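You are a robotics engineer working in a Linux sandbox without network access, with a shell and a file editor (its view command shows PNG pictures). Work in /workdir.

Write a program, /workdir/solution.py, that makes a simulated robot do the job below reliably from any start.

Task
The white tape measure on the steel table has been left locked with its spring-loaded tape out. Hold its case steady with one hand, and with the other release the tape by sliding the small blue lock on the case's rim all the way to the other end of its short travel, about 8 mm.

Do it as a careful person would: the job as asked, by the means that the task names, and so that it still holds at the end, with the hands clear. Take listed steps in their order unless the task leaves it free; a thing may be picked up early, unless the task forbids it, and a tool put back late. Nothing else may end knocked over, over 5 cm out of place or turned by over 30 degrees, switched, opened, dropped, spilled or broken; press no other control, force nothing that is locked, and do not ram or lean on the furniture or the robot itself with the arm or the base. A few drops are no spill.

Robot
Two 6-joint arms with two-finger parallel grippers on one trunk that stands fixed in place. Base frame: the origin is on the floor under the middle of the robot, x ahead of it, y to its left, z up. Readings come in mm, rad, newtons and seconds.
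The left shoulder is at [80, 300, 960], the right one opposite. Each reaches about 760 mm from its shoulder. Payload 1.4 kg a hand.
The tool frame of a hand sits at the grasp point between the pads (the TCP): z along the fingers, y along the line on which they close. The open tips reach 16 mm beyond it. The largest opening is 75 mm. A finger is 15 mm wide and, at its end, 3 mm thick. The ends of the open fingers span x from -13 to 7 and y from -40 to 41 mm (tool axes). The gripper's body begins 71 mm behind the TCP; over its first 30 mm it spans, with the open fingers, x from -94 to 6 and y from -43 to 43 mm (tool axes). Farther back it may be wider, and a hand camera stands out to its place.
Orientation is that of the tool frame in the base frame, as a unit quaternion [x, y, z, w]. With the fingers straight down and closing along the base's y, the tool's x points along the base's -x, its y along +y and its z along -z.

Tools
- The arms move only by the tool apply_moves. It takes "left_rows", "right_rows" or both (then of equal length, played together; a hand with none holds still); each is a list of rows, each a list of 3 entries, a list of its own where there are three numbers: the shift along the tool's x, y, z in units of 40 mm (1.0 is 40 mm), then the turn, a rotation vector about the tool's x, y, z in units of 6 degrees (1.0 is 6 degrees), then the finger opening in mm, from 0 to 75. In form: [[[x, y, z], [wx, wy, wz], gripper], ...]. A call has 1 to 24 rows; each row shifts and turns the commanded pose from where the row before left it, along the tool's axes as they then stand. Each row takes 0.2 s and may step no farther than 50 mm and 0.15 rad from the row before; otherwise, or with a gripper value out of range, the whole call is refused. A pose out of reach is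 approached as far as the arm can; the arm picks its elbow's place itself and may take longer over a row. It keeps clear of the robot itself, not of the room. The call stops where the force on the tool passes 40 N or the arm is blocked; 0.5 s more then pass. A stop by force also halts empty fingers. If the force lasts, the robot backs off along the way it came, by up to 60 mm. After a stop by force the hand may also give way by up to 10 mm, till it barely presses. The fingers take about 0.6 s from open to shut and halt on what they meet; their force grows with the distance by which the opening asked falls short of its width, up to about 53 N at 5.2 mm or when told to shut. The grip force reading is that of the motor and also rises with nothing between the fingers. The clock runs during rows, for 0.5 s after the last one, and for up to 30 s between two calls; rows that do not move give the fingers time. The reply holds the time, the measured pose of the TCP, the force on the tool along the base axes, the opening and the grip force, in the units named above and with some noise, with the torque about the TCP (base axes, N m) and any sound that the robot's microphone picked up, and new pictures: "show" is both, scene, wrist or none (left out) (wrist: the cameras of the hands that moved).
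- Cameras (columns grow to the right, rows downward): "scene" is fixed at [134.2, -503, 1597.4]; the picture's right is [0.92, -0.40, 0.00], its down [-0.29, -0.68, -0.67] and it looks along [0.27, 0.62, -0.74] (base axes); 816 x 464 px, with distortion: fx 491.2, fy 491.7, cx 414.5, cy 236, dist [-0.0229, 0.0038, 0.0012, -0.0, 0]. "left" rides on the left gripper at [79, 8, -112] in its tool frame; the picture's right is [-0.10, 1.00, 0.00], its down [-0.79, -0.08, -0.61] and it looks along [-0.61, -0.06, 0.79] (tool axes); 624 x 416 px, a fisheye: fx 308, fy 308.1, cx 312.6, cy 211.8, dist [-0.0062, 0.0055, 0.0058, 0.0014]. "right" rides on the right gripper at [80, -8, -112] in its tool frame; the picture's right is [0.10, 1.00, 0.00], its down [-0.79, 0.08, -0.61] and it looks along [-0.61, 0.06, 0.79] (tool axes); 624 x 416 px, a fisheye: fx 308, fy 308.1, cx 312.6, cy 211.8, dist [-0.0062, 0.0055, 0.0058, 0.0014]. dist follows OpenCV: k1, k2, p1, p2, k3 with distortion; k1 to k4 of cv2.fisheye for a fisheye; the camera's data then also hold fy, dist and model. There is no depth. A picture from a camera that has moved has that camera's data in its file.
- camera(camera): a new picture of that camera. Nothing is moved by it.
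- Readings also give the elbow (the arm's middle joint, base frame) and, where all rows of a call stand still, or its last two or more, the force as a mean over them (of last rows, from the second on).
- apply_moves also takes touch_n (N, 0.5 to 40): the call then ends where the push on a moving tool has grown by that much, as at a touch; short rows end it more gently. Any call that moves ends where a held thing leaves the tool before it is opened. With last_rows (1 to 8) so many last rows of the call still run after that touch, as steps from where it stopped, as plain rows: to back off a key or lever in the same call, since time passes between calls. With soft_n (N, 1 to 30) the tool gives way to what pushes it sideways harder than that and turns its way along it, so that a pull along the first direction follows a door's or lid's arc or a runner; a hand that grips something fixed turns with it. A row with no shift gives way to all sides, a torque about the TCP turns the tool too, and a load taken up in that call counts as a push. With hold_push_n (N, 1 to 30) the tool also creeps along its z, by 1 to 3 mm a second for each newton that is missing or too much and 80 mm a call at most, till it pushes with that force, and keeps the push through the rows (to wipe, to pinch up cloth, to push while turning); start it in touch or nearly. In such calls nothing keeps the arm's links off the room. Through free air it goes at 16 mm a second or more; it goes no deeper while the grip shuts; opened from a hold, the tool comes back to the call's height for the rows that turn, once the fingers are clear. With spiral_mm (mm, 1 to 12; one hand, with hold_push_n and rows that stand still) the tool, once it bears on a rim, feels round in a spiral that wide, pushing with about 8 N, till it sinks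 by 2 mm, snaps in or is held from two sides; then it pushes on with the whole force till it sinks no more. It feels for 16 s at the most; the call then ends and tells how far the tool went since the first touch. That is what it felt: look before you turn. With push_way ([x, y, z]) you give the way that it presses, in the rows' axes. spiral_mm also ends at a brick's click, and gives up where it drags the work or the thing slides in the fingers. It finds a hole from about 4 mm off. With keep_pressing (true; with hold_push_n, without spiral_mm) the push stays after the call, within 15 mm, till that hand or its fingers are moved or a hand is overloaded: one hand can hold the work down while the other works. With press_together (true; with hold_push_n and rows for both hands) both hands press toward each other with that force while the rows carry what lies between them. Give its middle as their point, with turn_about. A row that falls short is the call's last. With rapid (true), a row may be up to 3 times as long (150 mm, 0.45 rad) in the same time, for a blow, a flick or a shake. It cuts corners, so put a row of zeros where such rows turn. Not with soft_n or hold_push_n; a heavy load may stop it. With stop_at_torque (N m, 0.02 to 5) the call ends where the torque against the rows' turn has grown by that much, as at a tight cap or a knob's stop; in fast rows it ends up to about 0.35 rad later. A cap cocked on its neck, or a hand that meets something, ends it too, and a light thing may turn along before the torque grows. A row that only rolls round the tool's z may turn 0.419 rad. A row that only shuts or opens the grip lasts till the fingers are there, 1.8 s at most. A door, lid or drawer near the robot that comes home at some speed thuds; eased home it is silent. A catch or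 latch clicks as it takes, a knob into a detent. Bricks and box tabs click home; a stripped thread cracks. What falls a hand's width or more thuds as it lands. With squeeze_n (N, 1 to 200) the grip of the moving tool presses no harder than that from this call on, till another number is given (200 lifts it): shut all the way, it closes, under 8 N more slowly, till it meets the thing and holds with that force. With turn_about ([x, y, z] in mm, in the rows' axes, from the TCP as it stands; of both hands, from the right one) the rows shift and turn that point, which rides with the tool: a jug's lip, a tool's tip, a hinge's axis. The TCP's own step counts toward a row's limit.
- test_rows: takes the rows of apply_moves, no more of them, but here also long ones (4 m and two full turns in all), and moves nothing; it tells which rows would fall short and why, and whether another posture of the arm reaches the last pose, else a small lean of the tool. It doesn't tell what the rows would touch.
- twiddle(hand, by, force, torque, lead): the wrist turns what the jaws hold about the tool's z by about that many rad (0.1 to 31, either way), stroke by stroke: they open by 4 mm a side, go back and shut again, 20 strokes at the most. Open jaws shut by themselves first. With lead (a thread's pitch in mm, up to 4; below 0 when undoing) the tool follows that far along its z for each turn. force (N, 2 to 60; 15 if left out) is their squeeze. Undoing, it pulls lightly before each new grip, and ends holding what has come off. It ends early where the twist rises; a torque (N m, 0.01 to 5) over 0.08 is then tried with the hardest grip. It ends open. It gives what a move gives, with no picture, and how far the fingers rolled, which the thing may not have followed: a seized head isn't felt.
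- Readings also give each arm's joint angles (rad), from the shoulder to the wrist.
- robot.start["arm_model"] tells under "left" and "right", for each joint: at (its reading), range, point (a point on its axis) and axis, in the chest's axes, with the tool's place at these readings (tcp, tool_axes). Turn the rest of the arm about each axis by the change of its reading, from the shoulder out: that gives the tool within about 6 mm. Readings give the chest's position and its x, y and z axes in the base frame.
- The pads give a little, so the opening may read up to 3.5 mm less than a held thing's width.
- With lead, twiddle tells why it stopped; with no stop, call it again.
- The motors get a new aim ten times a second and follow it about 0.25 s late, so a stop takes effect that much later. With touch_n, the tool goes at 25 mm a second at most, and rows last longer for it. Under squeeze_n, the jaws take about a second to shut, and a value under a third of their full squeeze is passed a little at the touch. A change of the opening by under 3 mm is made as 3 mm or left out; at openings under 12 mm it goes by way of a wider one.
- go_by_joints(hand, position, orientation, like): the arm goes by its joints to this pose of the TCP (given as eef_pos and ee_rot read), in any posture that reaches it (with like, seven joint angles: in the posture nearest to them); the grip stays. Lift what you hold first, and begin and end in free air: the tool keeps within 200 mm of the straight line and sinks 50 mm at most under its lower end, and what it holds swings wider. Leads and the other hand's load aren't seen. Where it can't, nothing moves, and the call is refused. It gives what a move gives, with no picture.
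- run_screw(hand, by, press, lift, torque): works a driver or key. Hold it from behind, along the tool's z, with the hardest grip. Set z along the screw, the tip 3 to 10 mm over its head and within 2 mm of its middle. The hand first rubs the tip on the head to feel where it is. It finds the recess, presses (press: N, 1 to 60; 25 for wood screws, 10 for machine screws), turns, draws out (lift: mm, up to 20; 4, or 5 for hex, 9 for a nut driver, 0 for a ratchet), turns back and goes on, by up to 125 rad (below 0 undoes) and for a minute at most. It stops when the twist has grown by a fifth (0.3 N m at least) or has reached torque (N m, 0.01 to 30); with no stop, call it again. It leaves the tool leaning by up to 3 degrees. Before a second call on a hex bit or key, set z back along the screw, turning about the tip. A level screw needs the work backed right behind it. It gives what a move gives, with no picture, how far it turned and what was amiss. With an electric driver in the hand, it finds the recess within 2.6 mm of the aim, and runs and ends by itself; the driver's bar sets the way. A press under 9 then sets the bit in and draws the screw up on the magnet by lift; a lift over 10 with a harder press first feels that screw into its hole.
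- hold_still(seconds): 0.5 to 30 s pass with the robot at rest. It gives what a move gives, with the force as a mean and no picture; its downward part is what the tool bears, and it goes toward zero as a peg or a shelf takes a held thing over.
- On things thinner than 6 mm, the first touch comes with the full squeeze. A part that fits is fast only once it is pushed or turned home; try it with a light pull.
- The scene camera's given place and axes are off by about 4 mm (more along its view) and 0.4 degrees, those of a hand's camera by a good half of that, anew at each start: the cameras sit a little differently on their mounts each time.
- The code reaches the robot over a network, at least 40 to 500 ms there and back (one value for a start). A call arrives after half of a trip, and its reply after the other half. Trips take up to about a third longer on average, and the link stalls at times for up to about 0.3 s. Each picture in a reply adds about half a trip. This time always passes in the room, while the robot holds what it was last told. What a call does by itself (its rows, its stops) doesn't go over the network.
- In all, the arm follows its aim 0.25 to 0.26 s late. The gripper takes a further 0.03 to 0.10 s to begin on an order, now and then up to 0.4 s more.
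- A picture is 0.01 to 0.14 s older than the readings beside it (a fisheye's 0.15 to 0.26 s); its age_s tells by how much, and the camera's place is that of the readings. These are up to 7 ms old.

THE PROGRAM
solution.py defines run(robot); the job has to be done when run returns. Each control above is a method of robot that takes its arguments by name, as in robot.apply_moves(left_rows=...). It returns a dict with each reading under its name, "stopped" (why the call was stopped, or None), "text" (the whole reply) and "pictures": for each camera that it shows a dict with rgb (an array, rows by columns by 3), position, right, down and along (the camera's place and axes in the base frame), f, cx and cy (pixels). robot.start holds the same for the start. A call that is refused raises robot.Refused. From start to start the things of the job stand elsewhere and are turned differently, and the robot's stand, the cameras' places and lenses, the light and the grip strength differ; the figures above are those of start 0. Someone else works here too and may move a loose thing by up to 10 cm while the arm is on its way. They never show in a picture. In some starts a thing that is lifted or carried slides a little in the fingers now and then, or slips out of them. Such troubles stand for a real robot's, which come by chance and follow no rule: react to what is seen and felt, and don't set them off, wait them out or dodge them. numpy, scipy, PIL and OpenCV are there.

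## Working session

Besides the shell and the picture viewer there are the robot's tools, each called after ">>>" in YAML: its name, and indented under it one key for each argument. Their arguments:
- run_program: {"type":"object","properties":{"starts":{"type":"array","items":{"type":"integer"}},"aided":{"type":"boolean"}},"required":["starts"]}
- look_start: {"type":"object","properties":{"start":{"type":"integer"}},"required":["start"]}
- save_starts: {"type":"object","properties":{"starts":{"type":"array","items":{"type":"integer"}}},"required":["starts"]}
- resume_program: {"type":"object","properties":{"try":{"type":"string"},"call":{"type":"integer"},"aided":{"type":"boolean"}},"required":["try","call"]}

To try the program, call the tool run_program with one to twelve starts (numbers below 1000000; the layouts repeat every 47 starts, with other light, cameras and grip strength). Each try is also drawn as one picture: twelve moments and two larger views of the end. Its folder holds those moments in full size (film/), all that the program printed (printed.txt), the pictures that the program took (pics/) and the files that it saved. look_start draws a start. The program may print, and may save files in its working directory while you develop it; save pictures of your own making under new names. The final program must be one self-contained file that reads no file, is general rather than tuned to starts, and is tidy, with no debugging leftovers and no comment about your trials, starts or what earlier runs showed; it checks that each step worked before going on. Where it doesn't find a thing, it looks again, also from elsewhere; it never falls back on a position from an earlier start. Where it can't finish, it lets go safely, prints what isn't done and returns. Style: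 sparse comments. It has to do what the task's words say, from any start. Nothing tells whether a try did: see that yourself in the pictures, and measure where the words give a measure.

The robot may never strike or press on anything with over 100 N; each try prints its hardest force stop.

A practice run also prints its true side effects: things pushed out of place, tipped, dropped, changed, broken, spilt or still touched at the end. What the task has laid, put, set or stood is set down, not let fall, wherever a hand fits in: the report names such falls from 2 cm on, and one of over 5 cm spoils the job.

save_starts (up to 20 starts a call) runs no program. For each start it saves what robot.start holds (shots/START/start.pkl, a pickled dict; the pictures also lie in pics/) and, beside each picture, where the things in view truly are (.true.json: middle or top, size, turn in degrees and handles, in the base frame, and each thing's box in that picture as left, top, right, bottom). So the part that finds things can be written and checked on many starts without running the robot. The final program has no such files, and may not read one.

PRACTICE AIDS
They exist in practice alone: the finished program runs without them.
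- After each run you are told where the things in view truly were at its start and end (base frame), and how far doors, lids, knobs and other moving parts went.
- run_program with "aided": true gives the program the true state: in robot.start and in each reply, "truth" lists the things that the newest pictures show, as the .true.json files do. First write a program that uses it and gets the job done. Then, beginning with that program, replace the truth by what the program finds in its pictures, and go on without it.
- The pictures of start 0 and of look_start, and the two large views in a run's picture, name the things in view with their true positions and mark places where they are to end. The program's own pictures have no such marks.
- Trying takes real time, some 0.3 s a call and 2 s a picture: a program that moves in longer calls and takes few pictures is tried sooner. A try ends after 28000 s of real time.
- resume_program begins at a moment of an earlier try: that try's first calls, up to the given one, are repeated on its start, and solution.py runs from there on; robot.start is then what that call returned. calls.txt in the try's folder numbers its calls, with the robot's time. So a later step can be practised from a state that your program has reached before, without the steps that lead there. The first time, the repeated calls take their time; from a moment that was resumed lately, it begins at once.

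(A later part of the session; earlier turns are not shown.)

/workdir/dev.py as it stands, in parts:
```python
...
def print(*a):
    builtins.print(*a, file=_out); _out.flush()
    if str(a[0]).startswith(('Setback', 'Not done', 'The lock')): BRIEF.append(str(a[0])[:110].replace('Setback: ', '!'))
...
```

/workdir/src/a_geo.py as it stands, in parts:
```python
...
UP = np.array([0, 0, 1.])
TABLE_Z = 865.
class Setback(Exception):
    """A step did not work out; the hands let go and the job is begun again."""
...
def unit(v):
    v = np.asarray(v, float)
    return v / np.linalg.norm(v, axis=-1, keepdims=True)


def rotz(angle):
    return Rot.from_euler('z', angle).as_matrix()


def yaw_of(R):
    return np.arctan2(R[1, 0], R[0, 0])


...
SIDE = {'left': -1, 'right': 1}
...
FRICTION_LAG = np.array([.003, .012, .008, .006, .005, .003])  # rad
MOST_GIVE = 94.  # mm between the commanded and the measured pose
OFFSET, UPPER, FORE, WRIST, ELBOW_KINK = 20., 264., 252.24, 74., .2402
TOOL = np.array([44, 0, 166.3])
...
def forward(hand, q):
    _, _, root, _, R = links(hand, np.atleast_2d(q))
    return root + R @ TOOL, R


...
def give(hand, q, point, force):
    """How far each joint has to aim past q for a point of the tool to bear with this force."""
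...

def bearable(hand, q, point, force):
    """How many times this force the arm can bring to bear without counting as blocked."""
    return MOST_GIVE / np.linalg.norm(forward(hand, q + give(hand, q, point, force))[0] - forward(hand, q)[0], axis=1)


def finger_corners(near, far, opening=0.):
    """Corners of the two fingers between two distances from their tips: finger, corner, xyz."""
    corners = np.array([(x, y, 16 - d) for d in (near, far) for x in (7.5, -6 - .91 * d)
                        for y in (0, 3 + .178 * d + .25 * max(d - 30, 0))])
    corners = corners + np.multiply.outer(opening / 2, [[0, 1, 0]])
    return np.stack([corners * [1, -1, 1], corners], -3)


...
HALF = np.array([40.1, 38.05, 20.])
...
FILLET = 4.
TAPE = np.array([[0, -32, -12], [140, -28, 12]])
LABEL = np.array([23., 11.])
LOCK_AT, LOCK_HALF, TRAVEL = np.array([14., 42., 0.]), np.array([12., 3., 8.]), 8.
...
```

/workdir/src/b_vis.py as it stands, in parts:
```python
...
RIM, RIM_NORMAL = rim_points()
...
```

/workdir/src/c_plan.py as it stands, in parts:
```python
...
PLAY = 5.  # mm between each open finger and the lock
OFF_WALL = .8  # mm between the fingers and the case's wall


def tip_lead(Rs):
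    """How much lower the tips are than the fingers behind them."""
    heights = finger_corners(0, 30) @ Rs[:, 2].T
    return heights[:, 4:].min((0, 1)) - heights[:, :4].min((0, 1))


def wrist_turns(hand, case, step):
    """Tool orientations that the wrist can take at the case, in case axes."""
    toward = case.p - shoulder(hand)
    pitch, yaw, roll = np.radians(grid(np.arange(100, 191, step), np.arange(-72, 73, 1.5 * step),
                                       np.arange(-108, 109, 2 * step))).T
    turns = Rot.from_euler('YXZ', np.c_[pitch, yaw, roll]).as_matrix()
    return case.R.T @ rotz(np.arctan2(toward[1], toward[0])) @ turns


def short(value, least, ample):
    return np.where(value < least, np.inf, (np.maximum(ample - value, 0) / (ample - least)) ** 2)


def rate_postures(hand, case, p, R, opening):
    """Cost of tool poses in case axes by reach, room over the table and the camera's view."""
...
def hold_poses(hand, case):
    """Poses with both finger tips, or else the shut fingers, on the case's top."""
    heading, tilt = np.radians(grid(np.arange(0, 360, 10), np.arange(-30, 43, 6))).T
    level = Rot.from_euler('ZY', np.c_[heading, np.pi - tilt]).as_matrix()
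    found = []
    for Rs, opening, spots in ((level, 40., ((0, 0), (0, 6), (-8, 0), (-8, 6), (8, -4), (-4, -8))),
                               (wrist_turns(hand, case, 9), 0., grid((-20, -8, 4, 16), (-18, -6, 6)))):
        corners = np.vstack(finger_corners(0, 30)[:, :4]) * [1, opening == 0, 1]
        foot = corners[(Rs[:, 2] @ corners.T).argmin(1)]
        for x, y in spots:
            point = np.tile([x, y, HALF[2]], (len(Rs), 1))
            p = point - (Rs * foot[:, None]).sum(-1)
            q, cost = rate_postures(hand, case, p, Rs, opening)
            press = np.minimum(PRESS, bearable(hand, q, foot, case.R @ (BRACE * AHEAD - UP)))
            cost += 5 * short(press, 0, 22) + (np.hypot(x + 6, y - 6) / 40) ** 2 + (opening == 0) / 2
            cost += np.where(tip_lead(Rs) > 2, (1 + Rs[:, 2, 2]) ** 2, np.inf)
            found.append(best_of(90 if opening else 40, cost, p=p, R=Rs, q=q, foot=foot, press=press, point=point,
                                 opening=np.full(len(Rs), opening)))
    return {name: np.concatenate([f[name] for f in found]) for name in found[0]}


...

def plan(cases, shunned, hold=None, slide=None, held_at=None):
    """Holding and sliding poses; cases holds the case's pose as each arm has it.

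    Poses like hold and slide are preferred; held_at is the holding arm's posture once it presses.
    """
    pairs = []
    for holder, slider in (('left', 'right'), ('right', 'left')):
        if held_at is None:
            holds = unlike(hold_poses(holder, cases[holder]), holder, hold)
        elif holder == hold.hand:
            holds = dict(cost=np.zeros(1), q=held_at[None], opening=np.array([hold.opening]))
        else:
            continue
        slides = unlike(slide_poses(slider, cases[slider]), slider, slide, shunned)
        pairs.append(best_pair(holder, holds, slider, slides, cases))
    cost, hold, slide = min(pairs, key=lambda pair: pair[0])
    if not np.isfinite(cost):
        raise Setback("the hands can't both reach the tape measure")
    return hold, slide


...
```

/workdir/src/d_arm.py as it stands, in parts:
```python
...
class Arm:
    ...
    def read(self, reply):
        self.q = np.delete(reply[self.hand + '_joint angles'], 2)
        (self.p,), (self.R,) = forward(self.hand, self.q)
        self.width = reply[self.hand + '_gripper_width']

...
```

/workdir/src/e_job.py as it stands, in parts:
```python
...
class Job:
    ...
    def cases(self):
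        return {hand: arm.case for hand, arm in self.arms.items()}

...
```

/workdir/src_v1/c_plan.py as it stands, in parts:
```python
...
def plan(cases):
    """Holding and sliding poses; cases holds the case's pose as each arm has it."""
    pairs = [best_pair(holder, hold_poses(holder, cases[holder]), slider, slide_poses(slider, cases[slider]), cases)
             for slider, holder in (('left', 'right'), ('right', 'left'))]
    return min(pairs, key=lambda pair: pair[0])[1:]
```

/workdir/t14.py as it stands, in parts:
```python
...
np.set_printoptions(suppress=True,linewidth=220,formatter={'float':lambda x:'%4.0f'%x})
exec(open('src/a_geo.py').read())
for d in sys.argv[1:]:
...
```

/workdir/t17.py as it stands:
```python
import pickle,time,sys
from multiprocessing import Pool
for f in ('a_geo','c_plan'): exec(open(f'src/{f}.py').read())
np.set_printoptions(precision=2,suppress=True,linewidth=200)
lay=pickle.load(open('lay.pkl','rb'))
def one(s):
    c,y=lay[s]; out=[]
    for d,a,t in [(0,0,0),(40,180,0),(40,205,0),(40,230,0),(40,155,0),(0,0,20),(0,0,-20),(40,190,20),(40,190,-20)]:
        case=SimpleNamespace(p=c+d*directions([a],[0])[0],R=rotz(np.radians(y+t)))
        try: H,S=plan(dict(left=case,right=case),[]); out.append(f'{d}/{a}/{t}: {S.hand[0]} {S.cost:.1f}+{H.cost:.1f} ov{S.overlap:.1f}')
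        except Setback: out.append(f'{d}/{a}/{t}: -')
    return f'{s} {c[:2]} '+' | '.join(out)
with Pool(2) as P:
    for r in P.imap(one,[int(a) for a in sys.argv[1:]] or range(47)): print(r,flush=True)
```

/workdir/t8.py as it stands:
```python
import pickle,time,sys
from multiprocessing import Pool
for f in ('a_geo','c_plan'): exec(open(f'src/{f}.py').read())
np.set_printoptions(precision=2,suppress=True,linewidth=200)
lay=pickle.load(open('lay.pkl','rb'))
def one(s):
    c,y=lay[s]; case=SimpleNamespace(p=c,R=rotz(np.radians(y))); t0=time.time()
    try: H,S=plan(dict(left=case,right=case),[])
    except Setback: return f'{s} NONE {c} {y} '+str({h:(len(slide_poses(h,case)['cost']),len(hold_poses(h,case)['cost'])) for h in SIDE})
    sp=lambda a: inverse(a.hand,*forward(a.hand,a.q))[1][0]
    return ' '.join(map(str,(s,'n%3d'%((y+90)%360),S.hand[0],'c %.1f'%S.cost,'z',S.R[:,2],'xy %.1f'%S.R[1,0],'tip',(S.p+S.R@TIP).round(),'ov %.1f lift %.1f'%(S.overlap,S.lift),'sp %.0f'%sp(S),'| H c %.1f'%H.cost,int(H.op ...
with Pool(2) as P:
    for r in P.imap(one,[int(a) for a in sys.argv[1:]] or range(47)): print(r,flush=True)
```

View /workdir/view/a.png

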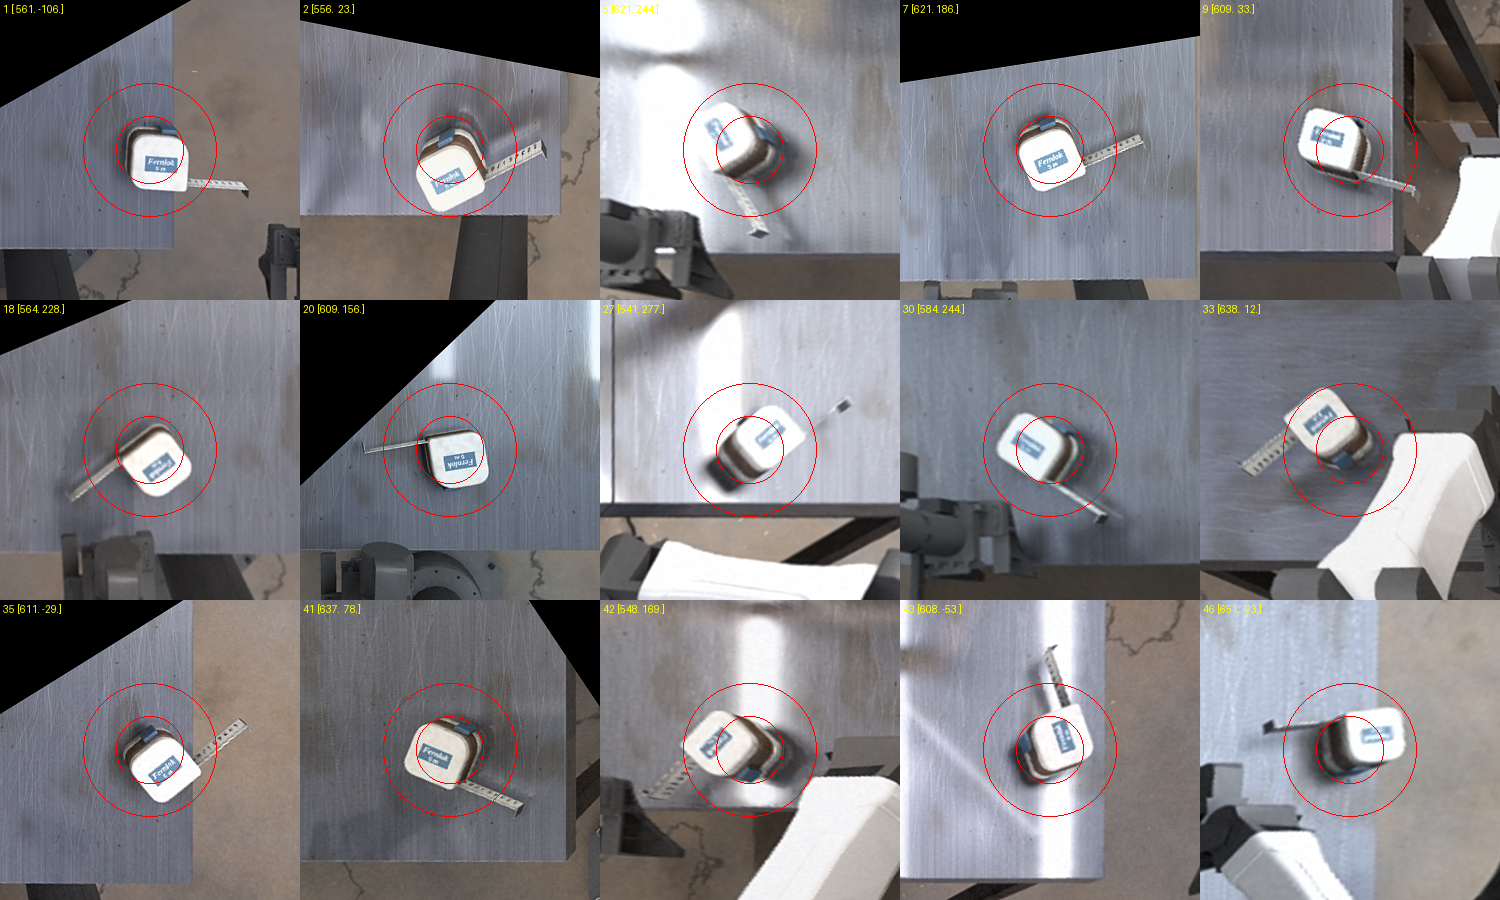

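```bash
cd /workdir && python3 - <<'P'
s=open('src/a_geo.py').read()
s=s.replace("MOST_GIVE = 94.  # mm between the commanded and the measured pose\n","")
a=s.index("def bearable"); b=s.index("def finger_corners")
s=s[:a]+'''def most_give(force):
    """How far the command may lie from the tool, at a force this strong, before the arm counts as blocked."""
    return np.where(force > 11.5, 94., 77.)


def bearable(hand, q, point, force):
    """How many times this force the arm can bring to bear."""
    moved = np.linalg.norm(forward(hand, q + give(hand, q, point, force))[0] - forward(hand, q)[0], axis=1)
    return most_give(most_give(np.inf) / moved * np.linalg.norm(force)) / moved


'''+s[b:]
open('src/a_geo.py','w').write(s)

s=open('src/c_plan.py').read()
a=s.index("def tip_lead"); b=s.index("def wrist_turns")
s=s[:a]+'''def first_touch(Rs, normal):
    """The corner of the shut finger tips that meets a face first, and how far it is ahead of the fingers behind it."""
    corners = finger_corners(0, 30)
    tips, behind = np.vstack(corners[:, :4]), np.vstack(corners[:, 4:])
    heights = normal @ Rs @ tips.T
    return tips[heights.argmin(1)], (normal @ Rs @ behind.T).min(1) - heights.min(1)


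'''+s[b:]
s=s.replace("""        corners = np.vstack(finger_corners(0, 30)[:, :4]) * [1, opening == 0, 1]
        foot = corners[(Rs[:, 2] @ corners.T).argmin(1)]
""","""        foot, lead = first_touch(Rs, UP)
        foot[:, 1] *= opening == 0
""")
s=s.replace("np.where(tip_lead(Rs) > 2,","np.where(lead > 2,")
s=s.replace('''def plan(cases, shunned, hold=None, slide=None, held_at=None):
    """Holding and sliding poses; cases holds the case's pose as each arm has it.
''','''def plan(cases, shunned=(), hold=None, slide=None, held_at=None):
    """The cost of the best holding and sliding poses, and these; cases holds the case's pose as each arm has it.
''')
s=s.replace('''    cost, hold, slide = min(pairs, key=lambda pair: pair[0])
    if not np.isfinite(cost):
        raise Setback("the hands can't both reach the tape measure")
    return hold, slide
''','''    return min(pairs, key=lambda pair: pair[0])


def nudged(case, spot, normal):
    """Where the case goes when a finger pushes in this spot of its wall."""
    R = rotz(NUDGE * np.cross(normal, spot)[2] / (GYRATION ** 2 + spot @ spot))
    return SimpleNamespace(p=case.p + case.R @ (spot - NUDGE * normal - R @ spot), R=case.R @ R)


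def nudge_pose(hand, case, spot, normal):
    Rs = wrist_turns(hand, case, 9)
    foot, lead = first_touch(Rs, normal)
    p = spot - (Rs * foot[:, None]).sum(-1)
    cost = sum(rate_postures(hand, case, p + d * normal, Rs, 0)[1] for d in (STAND_OFF, -NUDGE / 4)) / 2
    cost += short(first_touch(Rs, UP)[1], 2, 12) + short(lead, 0, 6)
    i = cost.argmin()
    return SimpleNamespace(hand=hand, cost=cost[i], p=p[i] + STAND_OFF * normal, R=Rs[i], normal=normal)


def plan_nudge(cases):
    """The push that brings the case best within reach of both hands, and the cost of the job after it.

    It goes only toward the middle between the arms, where there is more table.
    """
    best, case = (np.inf, None), cases['left']
    for spot, normal in zip(RIM[::3], RIM_NORMAL[::3]):
        shift, toward = nudged(case, spot, normal).p - case.p, MIDDLE - case.p
        if min(shift[:2] * np.sign(toward[:2])) < -5 or min(np.linalg.norm(spot - [LOCK_AT, TAPE_EXIT], axis=1)) < 20:
            continue
        pose = min((nudge_pose(hand, cases[hand], spot, normal) for hand in SIDE), key=lambda pose: pose.cost)
        if np.isfinite(pose.cost):
            cost = plan({hand: nudged(cases[hand], spot, normal) for hand in SIDE})[0]
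            cost = min(cost, 30 - shift @ unit(toward) / 4) + pose.cost / 3
            print('  nudge', spot.round(), pose.hand, round(pose.cost, 1), round(cost, 1), shift.round(), np.degrees(yaw_of(case.R.T @ nudged(case, spot, normal).R)).round())
            best = min(best, (cost, pose), key=lambda option: option[0])
    return best
''')
s=s.replace("OFF_WALL = .8  # mm between the fingers and the case's wall\n","OFF_WALL = .8  # mm between the fingers and the case's wall\nNUDGE, STAND_OFF = 34., 12.\nMIDDLE = np.array([480, 60, TABLE_Z + HALF[2]])\n")
open('src/c_plan.py','w').write(s)
s=open('src/a_geo.py').read()
s=s.replace("TAPE = np.array([[0, -32, -12], [140, -28, 12]])\n","GYRATION = 30.\nTAPE, TAPE_EXIT = np.array([[0, -32, -12], [140, -28, 12]]), np.array([40, -30, 0])\n")
open('src/a_geo.py','w').write(s)
P
cat > t23.py <<'P'
import pickle,time,sys,io,contextlib
from multiprocessing import Pool
for f in ('a_geo','b_vis','c_plan'): exec(open(f'src/{f}.py').read())
np.set_printoptions(precision=2,suppress=True,linewidth=200)
lay=pickle.load(open('lay.pkl','rb'))
def one(s):
    c,y=lay[s]; case=SimpleNamespace(p=c,R=rotz(np.radians(y))); t0=time.time(); cs=dict(left=case,right=case)
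    o=io.StringIO()
    with contextlib.redirect_stdout(o): cost,pose=plan_nudge(cs)
    return f'{s} now {plan(cs)[0]:.1f} -> {cost:.1f} {pose and (pose.hand,pose.normal,pose.R[:,2],pose.R[:,0])} {time.time()-t0:.0f}s\n'+o.getvalue().replace('\n',';').replace('  nudge','').replace('  ',' ').replace(' 0.]',']')
with Pool(2) as P:
    for r in P.imap(one,[int(a) for a in sys.argv[1:]] or range(47)): print(r,flush=True)
P
sed -i 's/try: H,S=plan(dict(left=case,right=case),\[\])/_,H,S=plan(dict(left=case,right=case))/; s/    except Setback: return/    if H is None: return/' t8.py
OMP_NUM_THREADS=1 python3 t23.py 5 7 30 35 41 18 46 27
```

```text
5 now 6.1 -> 3.4 ('left', array([-0.75, -0.66,  0.  ]), array([-0.2 ,  0.62, -0.76]), array([0.9 , 0.43, 0.12])) 9s
 [-39. -25. ] left 1.5 4.0 [-17. -28. ] 7.0; [-35. -32. ] left 0.1 3.4 [-10. -32. ] 0.0; [-29. -36. ] left 0.0 3.5 [ -2. -33. ] -7.0;
7 now inf -> 11.3 ('left', array([-0.56,  0.83,  0.  ]), array([ 0.62,  0.22, -0.76]), array([ 0.46, -0.88,  0.12])) 7s
 [-32. 35. ] left 0.4 11.3 [-15. -30. ] 4.0; [-37. 30. ] left 0.0 23.0 [ -8. -33. ] -3.0; [-40. 23. ] left 0.0 24.6 [ -0. -32. ] -9.0;
30 now 5.6 -> 2.4 ('left', array([-1.,  0.,  0.]), array([ 0.1 ,  0.65, -0.76]), array([ 0.99, -0.01,  0.12])) 16s
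 [-40. 23. ] left 1.0 2.5 [-27. -17. ] -9.0; [-40. 14. ] left 0.5 2.4 [-23. -22. ] -10.0; [-40.  3. ] left 0.4 2.7 [-20. -27. ] -3.0; [-40. -7. ] left 0.3 3.4 [-15. -30. ] 5.0; [-40. -17. ] left 0.2 6.0 [ -9. -29. ] 12.0; [-39. -25. ] left 0.0 4.6 [ -3. -33. ] 7.0;
35 now 7.7 -> 4.5 ('right', array([1.  , 0.05, 0.  ]), array([-0.15,  0.71, -0.68]), array([-0.97,  0.  ,  0.22])) 8s
 [40. 11.] right 1.1 4.5 [-25. 21. ] 7.0; [40. -7.] right 0.4 6.8 [-18. 28. ] -5.0; [40. 2.] right 0.5 5.2 [-22. 26. ] 2.0;
41 now 5.9 -> 3.6 ('left', array([-0.98,  0.2 ,  0.  ]), array([ 0.36,  0.75, -0.56]), array([ 0.89, -0.45, -0.03])) 14s
 [-40. 23. ] left 0.7 3.6 [-23. -22. ] -9.0; [-40. 14. ] left 0.4 3.7 [-18. -26. ] -10.0; [-40.  3. ] left 0.2 4.3 [-15. -30. ] -3.0; [-40. -7. ] left 0.2 5.8 [-10. -32. ] 5.0; [-40. -17. ] left 0.1 28.1 [ -4. -30. ] 12.0; [-39. -25. ] left 0.0 8.2 [ 3. -33. ] 7.0;
18 now 9.9 -> 6.1 ('left', array([-0., -1.,  0.]), array([-0.74,  0.09, -0.66]), array([0.07, 1.  , 0.05])) 23s
 [-22. -38. ] left 1.6 6.2 [-28. -8. ] -13.0; [-13. -38. ] left 1.0 6.1 [-29. -13. ] -10.0; [ -4. -38. ] left 1.0 7.0 [-28. -18. ] -3.0; [ 5. -38. ] left 1.0 9.5 [-25. -22. ] 4.0; [ 14. -38. ] left 1.0 22.7 [-20. -24. ] 11.0;
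46 now 6.8 -> 4.8 ('right', array([-1.,  0.,  0.]), array([ 0.22, -0.66, -0.72]), array([0.96, 0.27, 0.06])) 17s
 [-40. 14. ] right 0.0 5.7 [ 3. 32.] -10.0; [-40.  3. ] right 0.0 5.8 [-2. 34.] -3.0; [-40. -7. ] right 0.1 5.9 [-8. 33.] 5.0; [-40. -17. ] right 0.2 4.8 [-11. 28. ] 12.0; [-39. -25. ] right 0.6 5.4 [-19. 27. ] 7.0;
27 now 5.4 -> 4.4 ('left', array([0., 1., 0.]), array([ 0.67, -0.15, -0.73]), array([-0.04, -0.98,  0.17])) 12s
 [-6. 38.] left 0.4 4.4 [-23. -24. ] 5.0; [-16. 38. ] left 0.4 4.4 [-18. -25. ] 12.0; [-25. 38. ] left 0.3 4.5 [-12. -28. ] 11.0; [-32. 35. ] left 0.0 4.5 [ -5. -33. ] 4.0; [-37. 30. ] left 0.0 5.0 [ 2. -34. ] -3.0;
```

```bash
cd /workdir && sed -i 's/short(lead, 0, 6)/short(lead, -4, 6)/; s/NUDGE, STAND_OFF = 34., 12./NUDGE, STAND_OFF = 36., 12./' src/c_plan.py && OMP_NUM_THREADS=1 python3 t23.py 7 35 2 1 && OMP_NUM_THREADS=1 python3 t17.py 7 2>&1 | tail -1 | cut -c1-100
```

```text
7 now inf -> 8.3 ('left', array([-0.2 ,  0.98,  0.  ]), array([ 0.85,  0.2 , -0.49]), array([ 0.28, -0.96,  0.09])) 9s
 [-25. 38. ] left 2.0 8.3 [-22. -25. ] 12.0; [-32. 35. ] left 0.3 11.0 [-16. -32. ] 5.0; [-37. 30. ] left 0.0 22.6 [ -9. -35. ] -3.0; [-40. 23. ] left 0.0 24.3 [ -0. -34. ] -10.0;
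35 now 7.7 -> 4.4 ('right', array([1.  , 0.05, 0.  ]), array([-0.15,  0.71, -0.68]), array([-0.97,  0.  ,  0.22])) 8s
 [40. 11.] right 0.9 4.4 [-27. 23. ] 7.0; [40. -7.] right 0.3 6.8 [-19. 30. ] -6.0; [40. 2.] right 0.4 5.1 [-23. 27. ] 2.0;
2 now 4.8 -> 3.1 ('right', array([1.  , 0.05, 0.  ]), array([-0.14,  0.56, -0.82]), array([-0.91, -0.39, -0.12])) 11s
 [40. 11.] right 0.4 3.1 [-21. 28. ] 7.0; [38. 19.] right 1.0 3.2 [-28. 22. ] 4.0; [34. 26.] right 1.8 3.6 [-32. 16. ] 1.0; [40. -7.] right 0.1 5.4 [-13. 33. ] -6.0; [40. 2.] right 0.2 3.5 [-17. 31. ] 2.0;
1 now 4.7 -> 3.8 ('right', array([0.8, 0.6, 0. ]), array([-0.46,  0.25, -0.85]), array([-0.8 , -0.53,  0.28])) 9s
 [40. 11.] right 0.1 5.3 [-4. 35.] 7.0; [38. 19.] right 0.1 4.3 [-12. 34. ] 4.0; [34. 26.] right 0.1 3.8 [-20. 30. ] 1.0; [40. 2.] right 0.1 4.6 [ 1. 36.] 2.0;
ValueError: too many values to unpack (expected 2)
```

```bash
cd /workdir && ls && wc -l src/*.py dev.py && cat mk.sh && cat src/a_geo.py
```

```text
ba.py
base.py
ctl.py
dev.py
e1.py
e2.py
e3.py
e4.py
edges.py
kin.py
lay.pkl
lg.sh
log.txt
mk.sh
mont.py
pics
plan.py
pp.pkl
runs
scenefits.pkl
sheet.py
shots
show.py
solution.py
sph.py
src
src_v1
src_v2
src_v3
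start0
summ.py
t1.py
t10.py
t11.py
t12.py
t13.py
t14.py
t15.py
t16.py
t17.py
t18.py
t19.py
t2.py
t20.py
t21.py
t22.py
t23.py
t3.py
t4.py
t5.py
t6.py
t7.py
t8.py
t9.py
tips.py
view
vis.py
wristfits.pkl
x1.py
x2.py
x3.py
  183 src/a_geo.py
  240 src/b_vis.py
  226 src/c_plan.py
  142 src/d_arm.py
  225 src/e_job.py
   72 dev.py
 1088 total
#!/bin/bash
cd /workdir; if [ "$1" = final ]; then cat src/[a-e]_*.py > solution.py; else cat src/[a-e]_*.py dev.py > solution.py; fi; python3 -c "import solution"
"""Release a tape measure: one hand presses the case to the table, the other slides its lock.

Case axes: x along the tape, y toward the lock, z up, from the middle of the case.
"""
from contextlib import suppress
from types import SimpleNamespace

import cv2
import numpy as np
from scipy.spatial.transform import Rotation as Rot

UP = np.array([0, 0, 1.])
TABLE_Z = 865.


class Setback(Exception):
    """A step did not work out; the hands let go and the job is begun again."""


class Unreachable(Setback):
    """A move was left out because the arm can't make it."""


def unit(v):
    v = np.asarray(v, float)
    return v / np.linalg.norm(v, axis=-1, keepdims=True)


def rotz(angle):
    return Rot.from_euler('z', angle).as_matrix()


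def yaw_of(R):
    return np.arctan2(R[1, 0], R[0, 0])


def angle_between(A, B):
    return np.arccos(np.clip(((A * B).sum((-1, -2)) - 1) / 2, -1, 1))


def grid(*axes):
    return np.stack(np.meshgrid(*axes, indexing='ij'), -1).reshape(-1, len(axes))


def directions(azimuths, elevations):
    a, e = np.radians(grid(azimuths, elevations)).T
    return np.c_[np.cos(a) * np.cos(e), np.sin(a) * np.cos(e), np.sin(e)]


# Arms

SIDE = {'left': -1, 'right': 1}
JOINT_LOW = np.array([-2.583, -1.536, .035, -1.536, .035, -2.059])
JOINT_HIGH = np.array([3.019, 2.059, 3.054, 1.536, 3.107, 2.059])
STIFFNESS = np.array([80, 80, 80, 10, 10, 10.])  # N m / rad
FRICTION_LAG = np.array([.003, .012, .008, .006, .005, .003])  # rad
OFFSET, UPPER, FORE, WRIST, ELBOW_KINK = 20., 264., 252.24, 74., .2402
TOOL = np.array([44, 0, 166.3])
TIP = np.array([0, 0, 16.])
CAMERA = np.array([80, 0, -112.])


def shoulder(hand):
    return np.array([60, -300. * SIDE[hand], 960])


def inverse(hand, p, R):
    """Joint angles, and the reach to spare, for one or many tool poses."""
    p, R, s = np.atleast_2d(p), R.reshape(-1, 3, 3), SIDE[hand]
    c = p - R @ TOOL - shoulder(hand)
    azimuth = np.arctan2(c[:, 1], c[:, 0])
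    R = rotz(-azimuth[:, None]) @ R
    pitch = (np.arctan2(R[:, 0, 2], R[:, 2, 2]) + np.pi / 2) % (2 * np.pi) - np.pi / 2
    yaw = -np.arcsin(np.clip(R[:, 1, 2], -1, 1))
    roll = np.arctan2(R[:, 1, 0], R[:, 1, 1])
    out = np.hypot(c[:, 0], c[:, 1]) - WRIST * np.sin(pitch) - OFFSET
    high = c[:, 2] - WRIST * np.cos(pitch)
    span = np.hypot(out, high)
    bend = np.arccos(np.clip((span ** 2 - UPPER ** 2 - FORE ** 2) / (2 * UPPER * FORE), -1, 1))
    lean = np.arctan2(out, high) - np.arctan2(FORE * np.sin(bend), UPPER + FORE * np.cos(bend))
    elbow = bend + ELBOW_KINK
    q = np.c_[s * azimuth, lean, elbow, pitch - lean - elbow, np.pi / 2 + s * yaw, s * roll]
    return q, UPPER + FORE - span


def links(hand, q):
    """Elbow, wrist, the hand's root and the tool's axes."""
    s = SIDE[hand]
    out = np.c_[np.cos(s * q[:, 0]), np.sin(s * q[:, 0]), 0 * q[:, 0]]
    pitch = q[:, 1:4].sum(1)

    def along(angle):
        return out * np.sin(angle)[:, None] + UP * np.cos(angle)[:, None]

    elbow = shoulder(hand) + OFFSET * out + UPPER * along(q[:, 1])
    wrist = elbow + FORE * along(q[:, 1] + q[:, 2] - ELBOW_KINK)
    R = Rot.from_euler('ZY', np.c_[s * q[:, 0], pitch]) * Rot.from_euler('XZ', s * (q[:, 4:] - [np.pi / 2, 0]))
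    return elbow, wrist, wrist + WRIST * along(pitch), along(pitch - np.pi / 2), R.as_matrix()


def forward(hand, q):
    _, _, root, _, R = links(hand, np.atleast_2d(q))
    return root + R @ TOOL, R


def joint_room(q):
    return np.minimum(q - JOINT_LOW, JOINT_HIGH - q).min(-1)


def raised(hand, q, height):
    """The same posture swung up at the shoulder, which is always within reach."""
    q = np.array(np.atleast_2d(q))
    q[:, 1] -= height / (np.linalg.norm((forward(hand, q)[0] - shoulder(hand))[:, :2], axis=1) - OFFSET)
    return q


def give(hand, q, point, force):
    """How far each joint has to aim past q for a point of the tool to bear with this force."""
    def work(q):
        p, R = forward(hand, q)
        return ((p + (R * point[..., None, :]).sum(-1)) * force).sum(1)

    return np.stack([work(q + d) - work(q) for d in 1e-5 * np.eye(6)], 1) / 1e-2 / STIFFNESS


def most_give(force):
    """How far the command may lie from the tool, at a force this strong, before the arm counts as blocked."""
    return np.where(force > 11.5, 94., 77.)


def bearable(hand, q, point, force):
    """How many times this force the arm can bring to bear."""
    moved = np.linalg.norm(forward(hand, q + give(hand, q, point, force))[0] - forward(hand, q)[0], axis=1)
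    return most_give(most_give(np.inf) / moved * np.linalg.norm(force)) / moved


def finger_corners(near, far, opening=0.):
    """Corners of the two fingers between two distances from their tips: finger, corner, xyz."""
    corners = np.array([(x, y, 16 - d) for d in (near, far) for x in (7.5, -6 - .91 * d)
                        for y in (0, 3 + .178 * d + .25 * max(d - 30, 0))])
    corners = corners + np.multiply.outer(opening / 2, [[0, 1, 0]])
    return np.stack([corners * [1, -1, 1], corners], -3)


def body_balls(hand, q, opening):
    """Balls that cover the fingers (the first 16), the hand with its camera and the forearm."""
    fingers = ((0, 0, 10, 7), (-6, 0, -4, 13), (-7, 4, -24, 15), (-27, 4, -22, 14),
               (-7, 9, -46, 17), (-34, 9, -44, 17), (-60, 9, -50, 17), (-82, 9, -54, 16))
    balls = [(x, s * (opening / 2 + y), z, r) for s in (-1, 1) for x, y, z, r in fingers]
    balls += [(x, y, -78, 27) for x in (-74, -44, -14) for y in (-23, 23)]
    balls += [(-44, 0, -112, 36), (-44, 0, -160, 38), (88, 0, -122, 26)] + [(x, 0, -124, 13) for x in (10, 35, 60)]
    balls = np.array(balls, float)
    elbow, wrist, root, ahead, R = links(hand, np.atleast_2d(q))
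    arm = [root + 62 * ahead, (root + wrist) / 2] + [wrist + (elbow - wrist) * t for t in np.linspace(0, 1, 6)]
    on_hand = root[:, None] + np.einsum('nij,kj->nki', R, balls[:, :3] + TOOL)
    return np.concatenate([on_hand, np.stack(arm, 1)], 1), np.r_[balls[:, 3], [42] * len(arm)]


def gap(a, b):
    (A, ra), (B, rb) = a, b
    square = (A * A).sum(-1)[..., :, None] + (B * B).sum(-1)[..., None, :] - 2 * A @ B.swapaxes(-1, -2)
    return (np.sqrt(np.maximum(square, 0)) - ra[:, None] - rb).min((-1, -2))


# The tape measure

HALF = np.array([40.1, 38.05, 20.])
CORNERS = (((1, 1), 28.7), ((-1, 1), 19.2), ((-1, -1), 19.2), ((1, -1), 6.2))
FILLET = 4.
GYRATION = 30.
TAPE, TAPE_EXIT = np.array([[0, -32, -12], [140, -28, 12]]), np.array([40, -30, 0])
LABEL = np.array([23., 11.])
LOCK_AT, LOCK_HALF, TRAVEL = np.array([14., 42., 0.]), np.array([12., 3., 8.]), 8.


def case_extent(n):
    level = np.hypot(n[:, 0], n[:, 1])
    rim = np.max([n[:, :2] @ (sign * (HALF[:2] - r)) + (r - FILLET) * level for sign, r in CORNERS], 0)
    return rim + (HALF[2] - FILLET) * abs(n[:, 2]) + FILLET


def lock_extent(n):
    return n @ LOCK_AT + abs(n) @ (LOCK_HALF - 1) + 1
```

```bash
cd /workdir && cat src/b_vis.py
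```

```text
# Seeing

class View:
    """A picture with its camera's place and axes in the base frame."""

    def __init__(self, picture):
        self.lens = picture
        self.rgb = picture['rgb'].astype(np.float32)
        self.eye = np.array(picture['position'], float)
        u, _, v = np.linalg.svd(np.c_[picture['right'], picture['down'], picture['along']])
        self.axes = u @ v
        self.hidden = np.zeros(self.rgb.shape[:2], np.uint8)

    def hide(self, corners):
        outline = cv2.convexHull(self.pixel(corners).round().astype(np.int32))
        cv2.fillConvexPoly(self.hidden, outline, 1)
        cv2.polylines(self.hidden, [outline], True, 1, 4)

    def pixel(self, points):
        x, y, z = np.moveaxis((points - self.eye) @ self.axes, -1, 0)
        lens, k = self.lens, self.lens['dist']
        if lens['model'] == 'fisheye':
            r = np.hypot(x, y) + 1e-9
            t = np.arctan2(r, z)
            s = t * np.polyval([*k[3::-1], 1], t * t) / r
            u, v = x * s, y * s
        else:
            x, y = x / np.maximum(z, 1), y / np.maximum(z, 1)
            r2 = np.minimum(x * x + y * y, 3)
            s = np.polyval([k[4], k[1], k[0], 1], r2)
            u = x * s + 2 * k[2] * x * y + k[3] * (r2 + 2 * x * x)
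            v = y * s + 2 * k[3] * x * y + k[2] * (r2 + 2 * y * y)
        return np.stack([u * lens['f'] + lens['cx'], v * lens['fy'] + lens['cy']], -1)

    def across(self, points, tangents, sides):
        """Pixels of edge points, the edges' direction there and their normals toward the given sides."""
        uv = self.pixel(points)
        along = unit(self.pixel(points + .3 * tangents) - uv)
        normal = along[:, ::-1] * [-1, 1]
        return uv, along, normal * np.sign(((self.pixel(points + .3 * sides) - uv) * normal).sum(1))[:, None]


def sample(image, uv):
    uv = np.clip(uv, -9, 9999).astype(np.float32)
    return cv2.remap(image, uv[..., 0], uv[..., 1], cv2.INTER_CUBIC)


def open_finger_edges(opening):
    rows = []
    for s in (-1, 1):
        y = s * (opening / 2 + .285)
        rows += [(6.3, y + s * (2.72 + .178 * d), 16 - d, 0, s * .178, -1, 0, s, 0) for d in np.linspace(1.5, 26, 14)]
        rows += [(-6 - .91 * d, y + s * .033 * d, 16 - d, -.91, 0, -1, 0, -s, 0) for d in np.linspace(2, 26, 14)]
        rows += [(x, y, 16, 1, 0, 0, 0, -s, 0) for x in np.linspace(-4, 4.3, 5)]
        rows += [(6.3, y + s * t, 16, 0, 1, 0, 0, 0, 1) for t in (.95, 1.35, 1.75)]
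    return np.split(np.array(rows), 3, axis=1)


def mount_error(view, p, R, opening):
    """How far a hand's camera sits from its stated place, found from the open fingers, and how surely."""
    points, tangents, sides = (v @ R.T for v in open_finger_edges(opening))
    points = points + p
    grey = cv2.GaussianBlur(view.rgb.mean(2), (0, 0), .7)
    normal = view.across(points, tangents, sides)[2]
    shifts = grid(np.arange(-8, 8.1, .5), np.arange(-8, 8.1, .5), np.arange(-10, 10.1, 1)) @ view.axes.T
    uv = view.pixel(points - shifts[:, None])
    step = np.log((sample(grey, uv + normal) + 15) / (sample(grey, uv - normal) + 15))
    shift = shifts[np.clip(np.maximum(step, -.4 * step), 0, .25).mean(1).argmax()]
    s = np.arange(-2.5, 2.51, .25)
    for _ in range(3):
        uv = view.pixel(points - shift)
        profile = sample(grey, uv[:, None] + normal[:, None] * s[:, None])
        slope = abs(profile[:, 4:] - profile[:, :-4])
        peak = np.maximum(slope - .6 * slope.max(1, keepdims=True), 0)
        offset = peak @ s[2:-2] / (peak.sum(1) + 1e-6)
        good = (slope.argmax(1) % (len(s) - 5) > 0) & (slope.max(1) > 3)
        J = np.stack([((view.pixel(points - shift - .01 * e) - uv) * normal).sum(1) / .01 for e in np.eye(3)], 1)
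        weight = good / (1 + (offset / .6) ** 2) ** 2
        shift = shift + np.linalg.solve(J.T @ (J * weight[:, None]) + .01 * np.eye(3), J.T @ (weight * offset))
    return R.T @ shift, (good & (abs(offset) < .7)).mean()


def rim_points():
    points, normals = [], []
    middles = [sign * (HALF[:2] - r) for sign, r in CORNERS]
    for i, (on_corner, on_side) in enumerate(((16, 10), (12, 11), (12, 18), (3, 14))):
        j = (i + 1) % 4
        a = (i + np.r_[(np.arange(on_corner) + .5) / on_corner, np.ones(on_side)]) * np.pi / 2
        t = np.r_[np.zeros(on_corner), (np.arange(on_side) + .5) / on_side][:, None]
        n = np.c_[np.cos(a), np.sin(a)]
        points.append((middles[i] + CORNERS[i][1] * n) * (1 - t) + (middles[j] + CORNERS[j][1] * n) * t)
        normals.append(n)
    return (np.pad(np.vstack(v), ((0, 0), (0, 1))) for v in (points, normals))


RIM, RIM_NORMAL = rim_points()
WHITE_POINTS = grid(np.linspace(-28, 28, 9), (-28, -22, -16, 17, 22, 27), [HALF[2]])
ON_LABEL, ON_OUTLINE, ON_BAND = range(3)


def case_edges(eye):
    """Edge points seen from eye, their tangents, the way to their darker side, their kind and if they show."""
    parts = []
    for out, count in (((1, 0), 10), ((-1, 0), 10), ((0, 1), 20), ((0, -1), 20)):
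        label, out = np.r_[LABEL, 0], np.array([*out, 0.])
        along = np.cross(UP, out)
        points = HALF[2] * UP + out * label + np.linspace(-1, 1, count)[:, None] * along * (label - 1.5)
        parts.append((points, along + 0 * points, -out + 0 * points, [ON_LABEL] * count, [True] * count))
    along = np.cross(UP, RIM_NORMAL)
    core = RIM - (FILLET + .5) * RIM_NORMAL + (HALF[2] - FILLET) * UP
    sight = unit(eye - core)
    facing = (sight * RIM_NORMAL).sum(1)
    out = unit(RIM_NORMAL * sight[:, 2:] - UP * facing[:, None])
    parts.append((core + FILLET * out, along, out, [ON_OUTLINE] * len(RIM), facing < -.05))
    for height, inset, least in ((9.2, .9, .1), (-7.75, .25, .2)):
        points = RIM + height * UP - inset * RIM_NORMAL
        facing = (unit(eye - points) * RIM_NORMAL).sum(1)
        parts.append((points, along, -np.sign(height) * UP + 0 * points, [ON_BAND] * len(RIM), facing > least))
    return [np.concatenate(x) for x in zip(*parts)]


def placed_edges(view, p, R):
    points, tangents, sides, kind, shows = case_edges(R.T @ (view.eye - p))
    return p + points @ R.T, tangents @ R.T, sides @ R.T, kind, shows


def trace_edges(view, p, R, reach):
    """Where the case's edges lie in the picture, within reach pixels of where this pose puts them."""
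    points, tangents, sides, kind, shows = placed_edges(view, p, R)
    uv, along, normal = view.across(points, tangents, sides)
    s = np.arange(-reach - 3, reach + 3.01, .5)
    line = uv[:, None] + normal[:, None] * s[:, None]
    profile = sum(sample(view.rgb, line + k * along[:, None]) for k in (-1, 0, 1)) / 3
    white = np.percentile(sample(view.rgb, view.pixel(p + WHITE_POINTS @ R.T)[None])[0], 80, axis=0) + 1
    profile = np.maximum(profile / white, .01)
    level = (profile * np.array([[1, 0, 0], [1 / 3] * 3, [0, 0, 1]])[kind][:, None]).sum(-1)
    drop, s = (level[:, :-2] - level[:, 2:])[:, 5:-5], s[6:-6]
    light, dark = profile[:, 2:-10], profile[:, 10:-2]
    tint = dark[..., 2] / dark[..., 0]
    plain = abs(np.log(light[..., 2] / light[..., 0])) < .25
    fitting = np.choose(kind[:, None], [plain & (light.min(-1) > .35) & (tint > 1.25),
                                        plain & (light.min(-1) > .45),
                                        (tint < .87) & (dark.mean(-1) < .75)])
    score = np.where(fitting, drop, 0) * (1 - .3 * (s / (reach + 1)) ** 2)
    row, i = np.arange(len(uv)), np.clip(score.argmax(1), 1, len(s) - 2)
    a, b, c = drop[row, i - 1], drop[row, i], drop[row, i + 1]
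    offset = s[i] + .5 * np.clip(.5 * (a - c) / np.minimum(a - 2 * b + c, -1e-6), -1, 1)
    found = uv + normal * offset[:, None]
    shows = shows & (uv > 3).all(1) & (uv < np.array(view.rgb.shape[1::-1]) - 4).all(1)
    shows &= ~sample(view.hidden, np.stack([uv, found])).any(0)
    return found, normal, kind, shows & (score[row, i] > .03) & (b >= a) & (b >= c)


def fit_case(view, guess, expected, doubt, reaches=(8, 6, 4, 3, 2, 2)):
    """Refine a guess of the case's pose on its edges.

    doubt tells how far its axes may be off the expected ones (degrees about each) and its height off the guess (mm).
    """
    p, R, glow = guess.p, guess.R, .2

    def moved(x):
        return p + R @ x[3:6], R @ Rot.from_rotvec(x[:3]).as_matrix()

    def misfit(x):
        p1, R1 = moved(x)
        edge = ((uv - view.pixel(placed_edges(view, p1, R1)[0])) * normal).sum(1) - (glow + x[6]) * (kind != ON_BAND)
        off = np.r_[Rot.from_matrix(expected.T @ R1).as_rotvec(degrees=True), p1[2] - guess.p[2]]
        return np.r_[edge[good], off / doubt, (glow + x[6] - .2) / .4]

    for reach in reaches:
        uv, normal, kind, good = trace_edges(view, p, R, reach)
        if good.sum() < 20:
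            return SimpleNamespace(p=p, R=R, edges=0, label=0)
        x, steps = np.zeros(7), np.array([1e-4] * 3 + [1e-2] * 4)
        error = misfit(x)
        J = np.stack([(misfit(d) - error) / h for d, h in zip(np.diag(steps), steps)], 1)
        for scale in np.maximum(.35 * reach * np.array([2, 2, 2, 1, 1, 1, 1, 1]), .5):
            rest = (error + J @ x)[:-5]
            weight = np.r_[np.where(kind[good] == ON_LABEL, 4, 2) / (1 + (rest / scale) ** 2) ** 2, np.ones(5)]
            x = -np.linalg.solve(J.T @ (J * weight[:, None]) + 1e-6 * np.eye(7), J.T @ (weight * error))
        (p, R), glow = moved(x), glow + x[6]
    matched = kind[good][abs(misfit(np.zeros(7))[:-5]) < .9]
    return SimpleNamespace(p=p, R=R, edges=len(matched), label=int((matched == ON_LABEL).sum()))


def search_case(view, p, R, half, turns, count=1):
    """Likely poses within half mm of this one in the plane of its top, turned by one of turns."""
    mm, border = 1.5, 40
    axis = np.arange(-half - border * mm, half + border * mm, mm)
    plane = grid(axis, axis, [HALF[2]]).reshape(len(axis), len(axis), 3)
    red = cv2.GaussianBlur(sample(view.rgb[..., 0], view.pixel(p + plane @ R.T)), (0, 0), 1.)
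    slopes = np.array([cv2.Sobel(red, cv2.CV_32F, 0, 1), cv2.Sobel(red, cv2.CV_32F, 1, 0)]) / 8
    slopes /= np.sqrt((slopes ** 2).sum(0) + (.06 * red + 3) ** 2)
    points, _, sides, kind, _ = case_edges(1e4 * UP)
    weight = np.array([1.5, 1, 0])[kind]
    scores = np.zeros((len(turns), *red.shape), np.float32)
    for score, turn in zip(scores, turns):
        cells = tuple(np.round(points @ rotz(turn).T / mm).astype(int).T[:2] + border)
        for slope, side in zip(slopes, rotz(turn) @ sides.T):
            kernel = np.zeros((2 * border + 1,) * 2, np.float32)
            np.add.at(kernel, cells, -side * weight / weight.sum())
            score += cv2.filter2D(slope, -1, kernel)
    scores, plane = scores[:, border:-border, border:-border], plane[border:-border, border:-border] * [1, 1, 0]
    found = []
    for _ in range(count):
        k, i, j = np.unravel_index(scores.argmax(), scores.shape)
        found.append(SimpleNamespace(p=p + R @ plane[i, j], R=R @ rotz(turns[k]), score=scores[k, i, j]))
        scores[:, max(i - 8, 0):i + 9, max(j - 8, 0):j + 9] = -1
    return found


def lock_left(view, case):
    """How many mm the lock still has to go, or None where the picture doesn't show it well."""
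    eye = case.R.T @ (view.eye - case.p)
    around = LOCK_AT - [TRAVEL / 2, 0, 0]
    across = unit(np.cross(eye - around, [1, 0, 0]))
    points = around + grid(np.arange(-26, 26.1, .5), np.arange(-12, 12.1, .5)) @ [unit(np.cross(across, eye - around)), across]
    colour = sample(view.rgb, view.pixel(case.p + points @ case.R.T)[None])[0].clip(0) + 8
    tint = np.log(colour[:, 2] / colour[:, 0])

    def entry(normals, extents):
        slope = (points - eye) @ normals.T
        t = (extents - normals @ eye) / np.where(slope == 0, 1e-9, slope)
        first, last = np.where(slope < 0, t, 0).max(1), np.where(slope < 0, np.inf, t).min(1)
        return np.where(first < last, first, np.inf)

    normals = directions(np.arange(0, 360, 15), (-90, 0, 30, 60, 90))
    on_case = entry(normals, case_extent(normals))
    normals, lefts = unit(grid(*[(-1, 0, 1)] * 3)[np.arange(27) != 13]), np.arange(-4, 12.1, .25)
    covers = np.array([entry(normals, lock_extent(normals) + (left - TRAVEL) * normals[:, 0] - .2) < on_case for left in lefts])
    always, ever = covers[abs(lefts - TRAVEL / 2) <= TRAVEL / 2].all(0), covers.any(0)
    if always.sum() < 80 or ever.sum() < 1.35 * covers.sum(1).max():
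        return None
    plain, full = np.percentile(tint[~ever], 85), np.median(tint[always])
    blue = np.clip((tint - plain) / max(full - plain, .01), 0, 1)
    best = (covers @ (2 * blue - 1)).argmax()
    if full - plain > .1 and blue[covers[best] & ~always].mean() > .55 and blue[ever & ~covers[best]].mean() < .15:
        return lefts[best]
```

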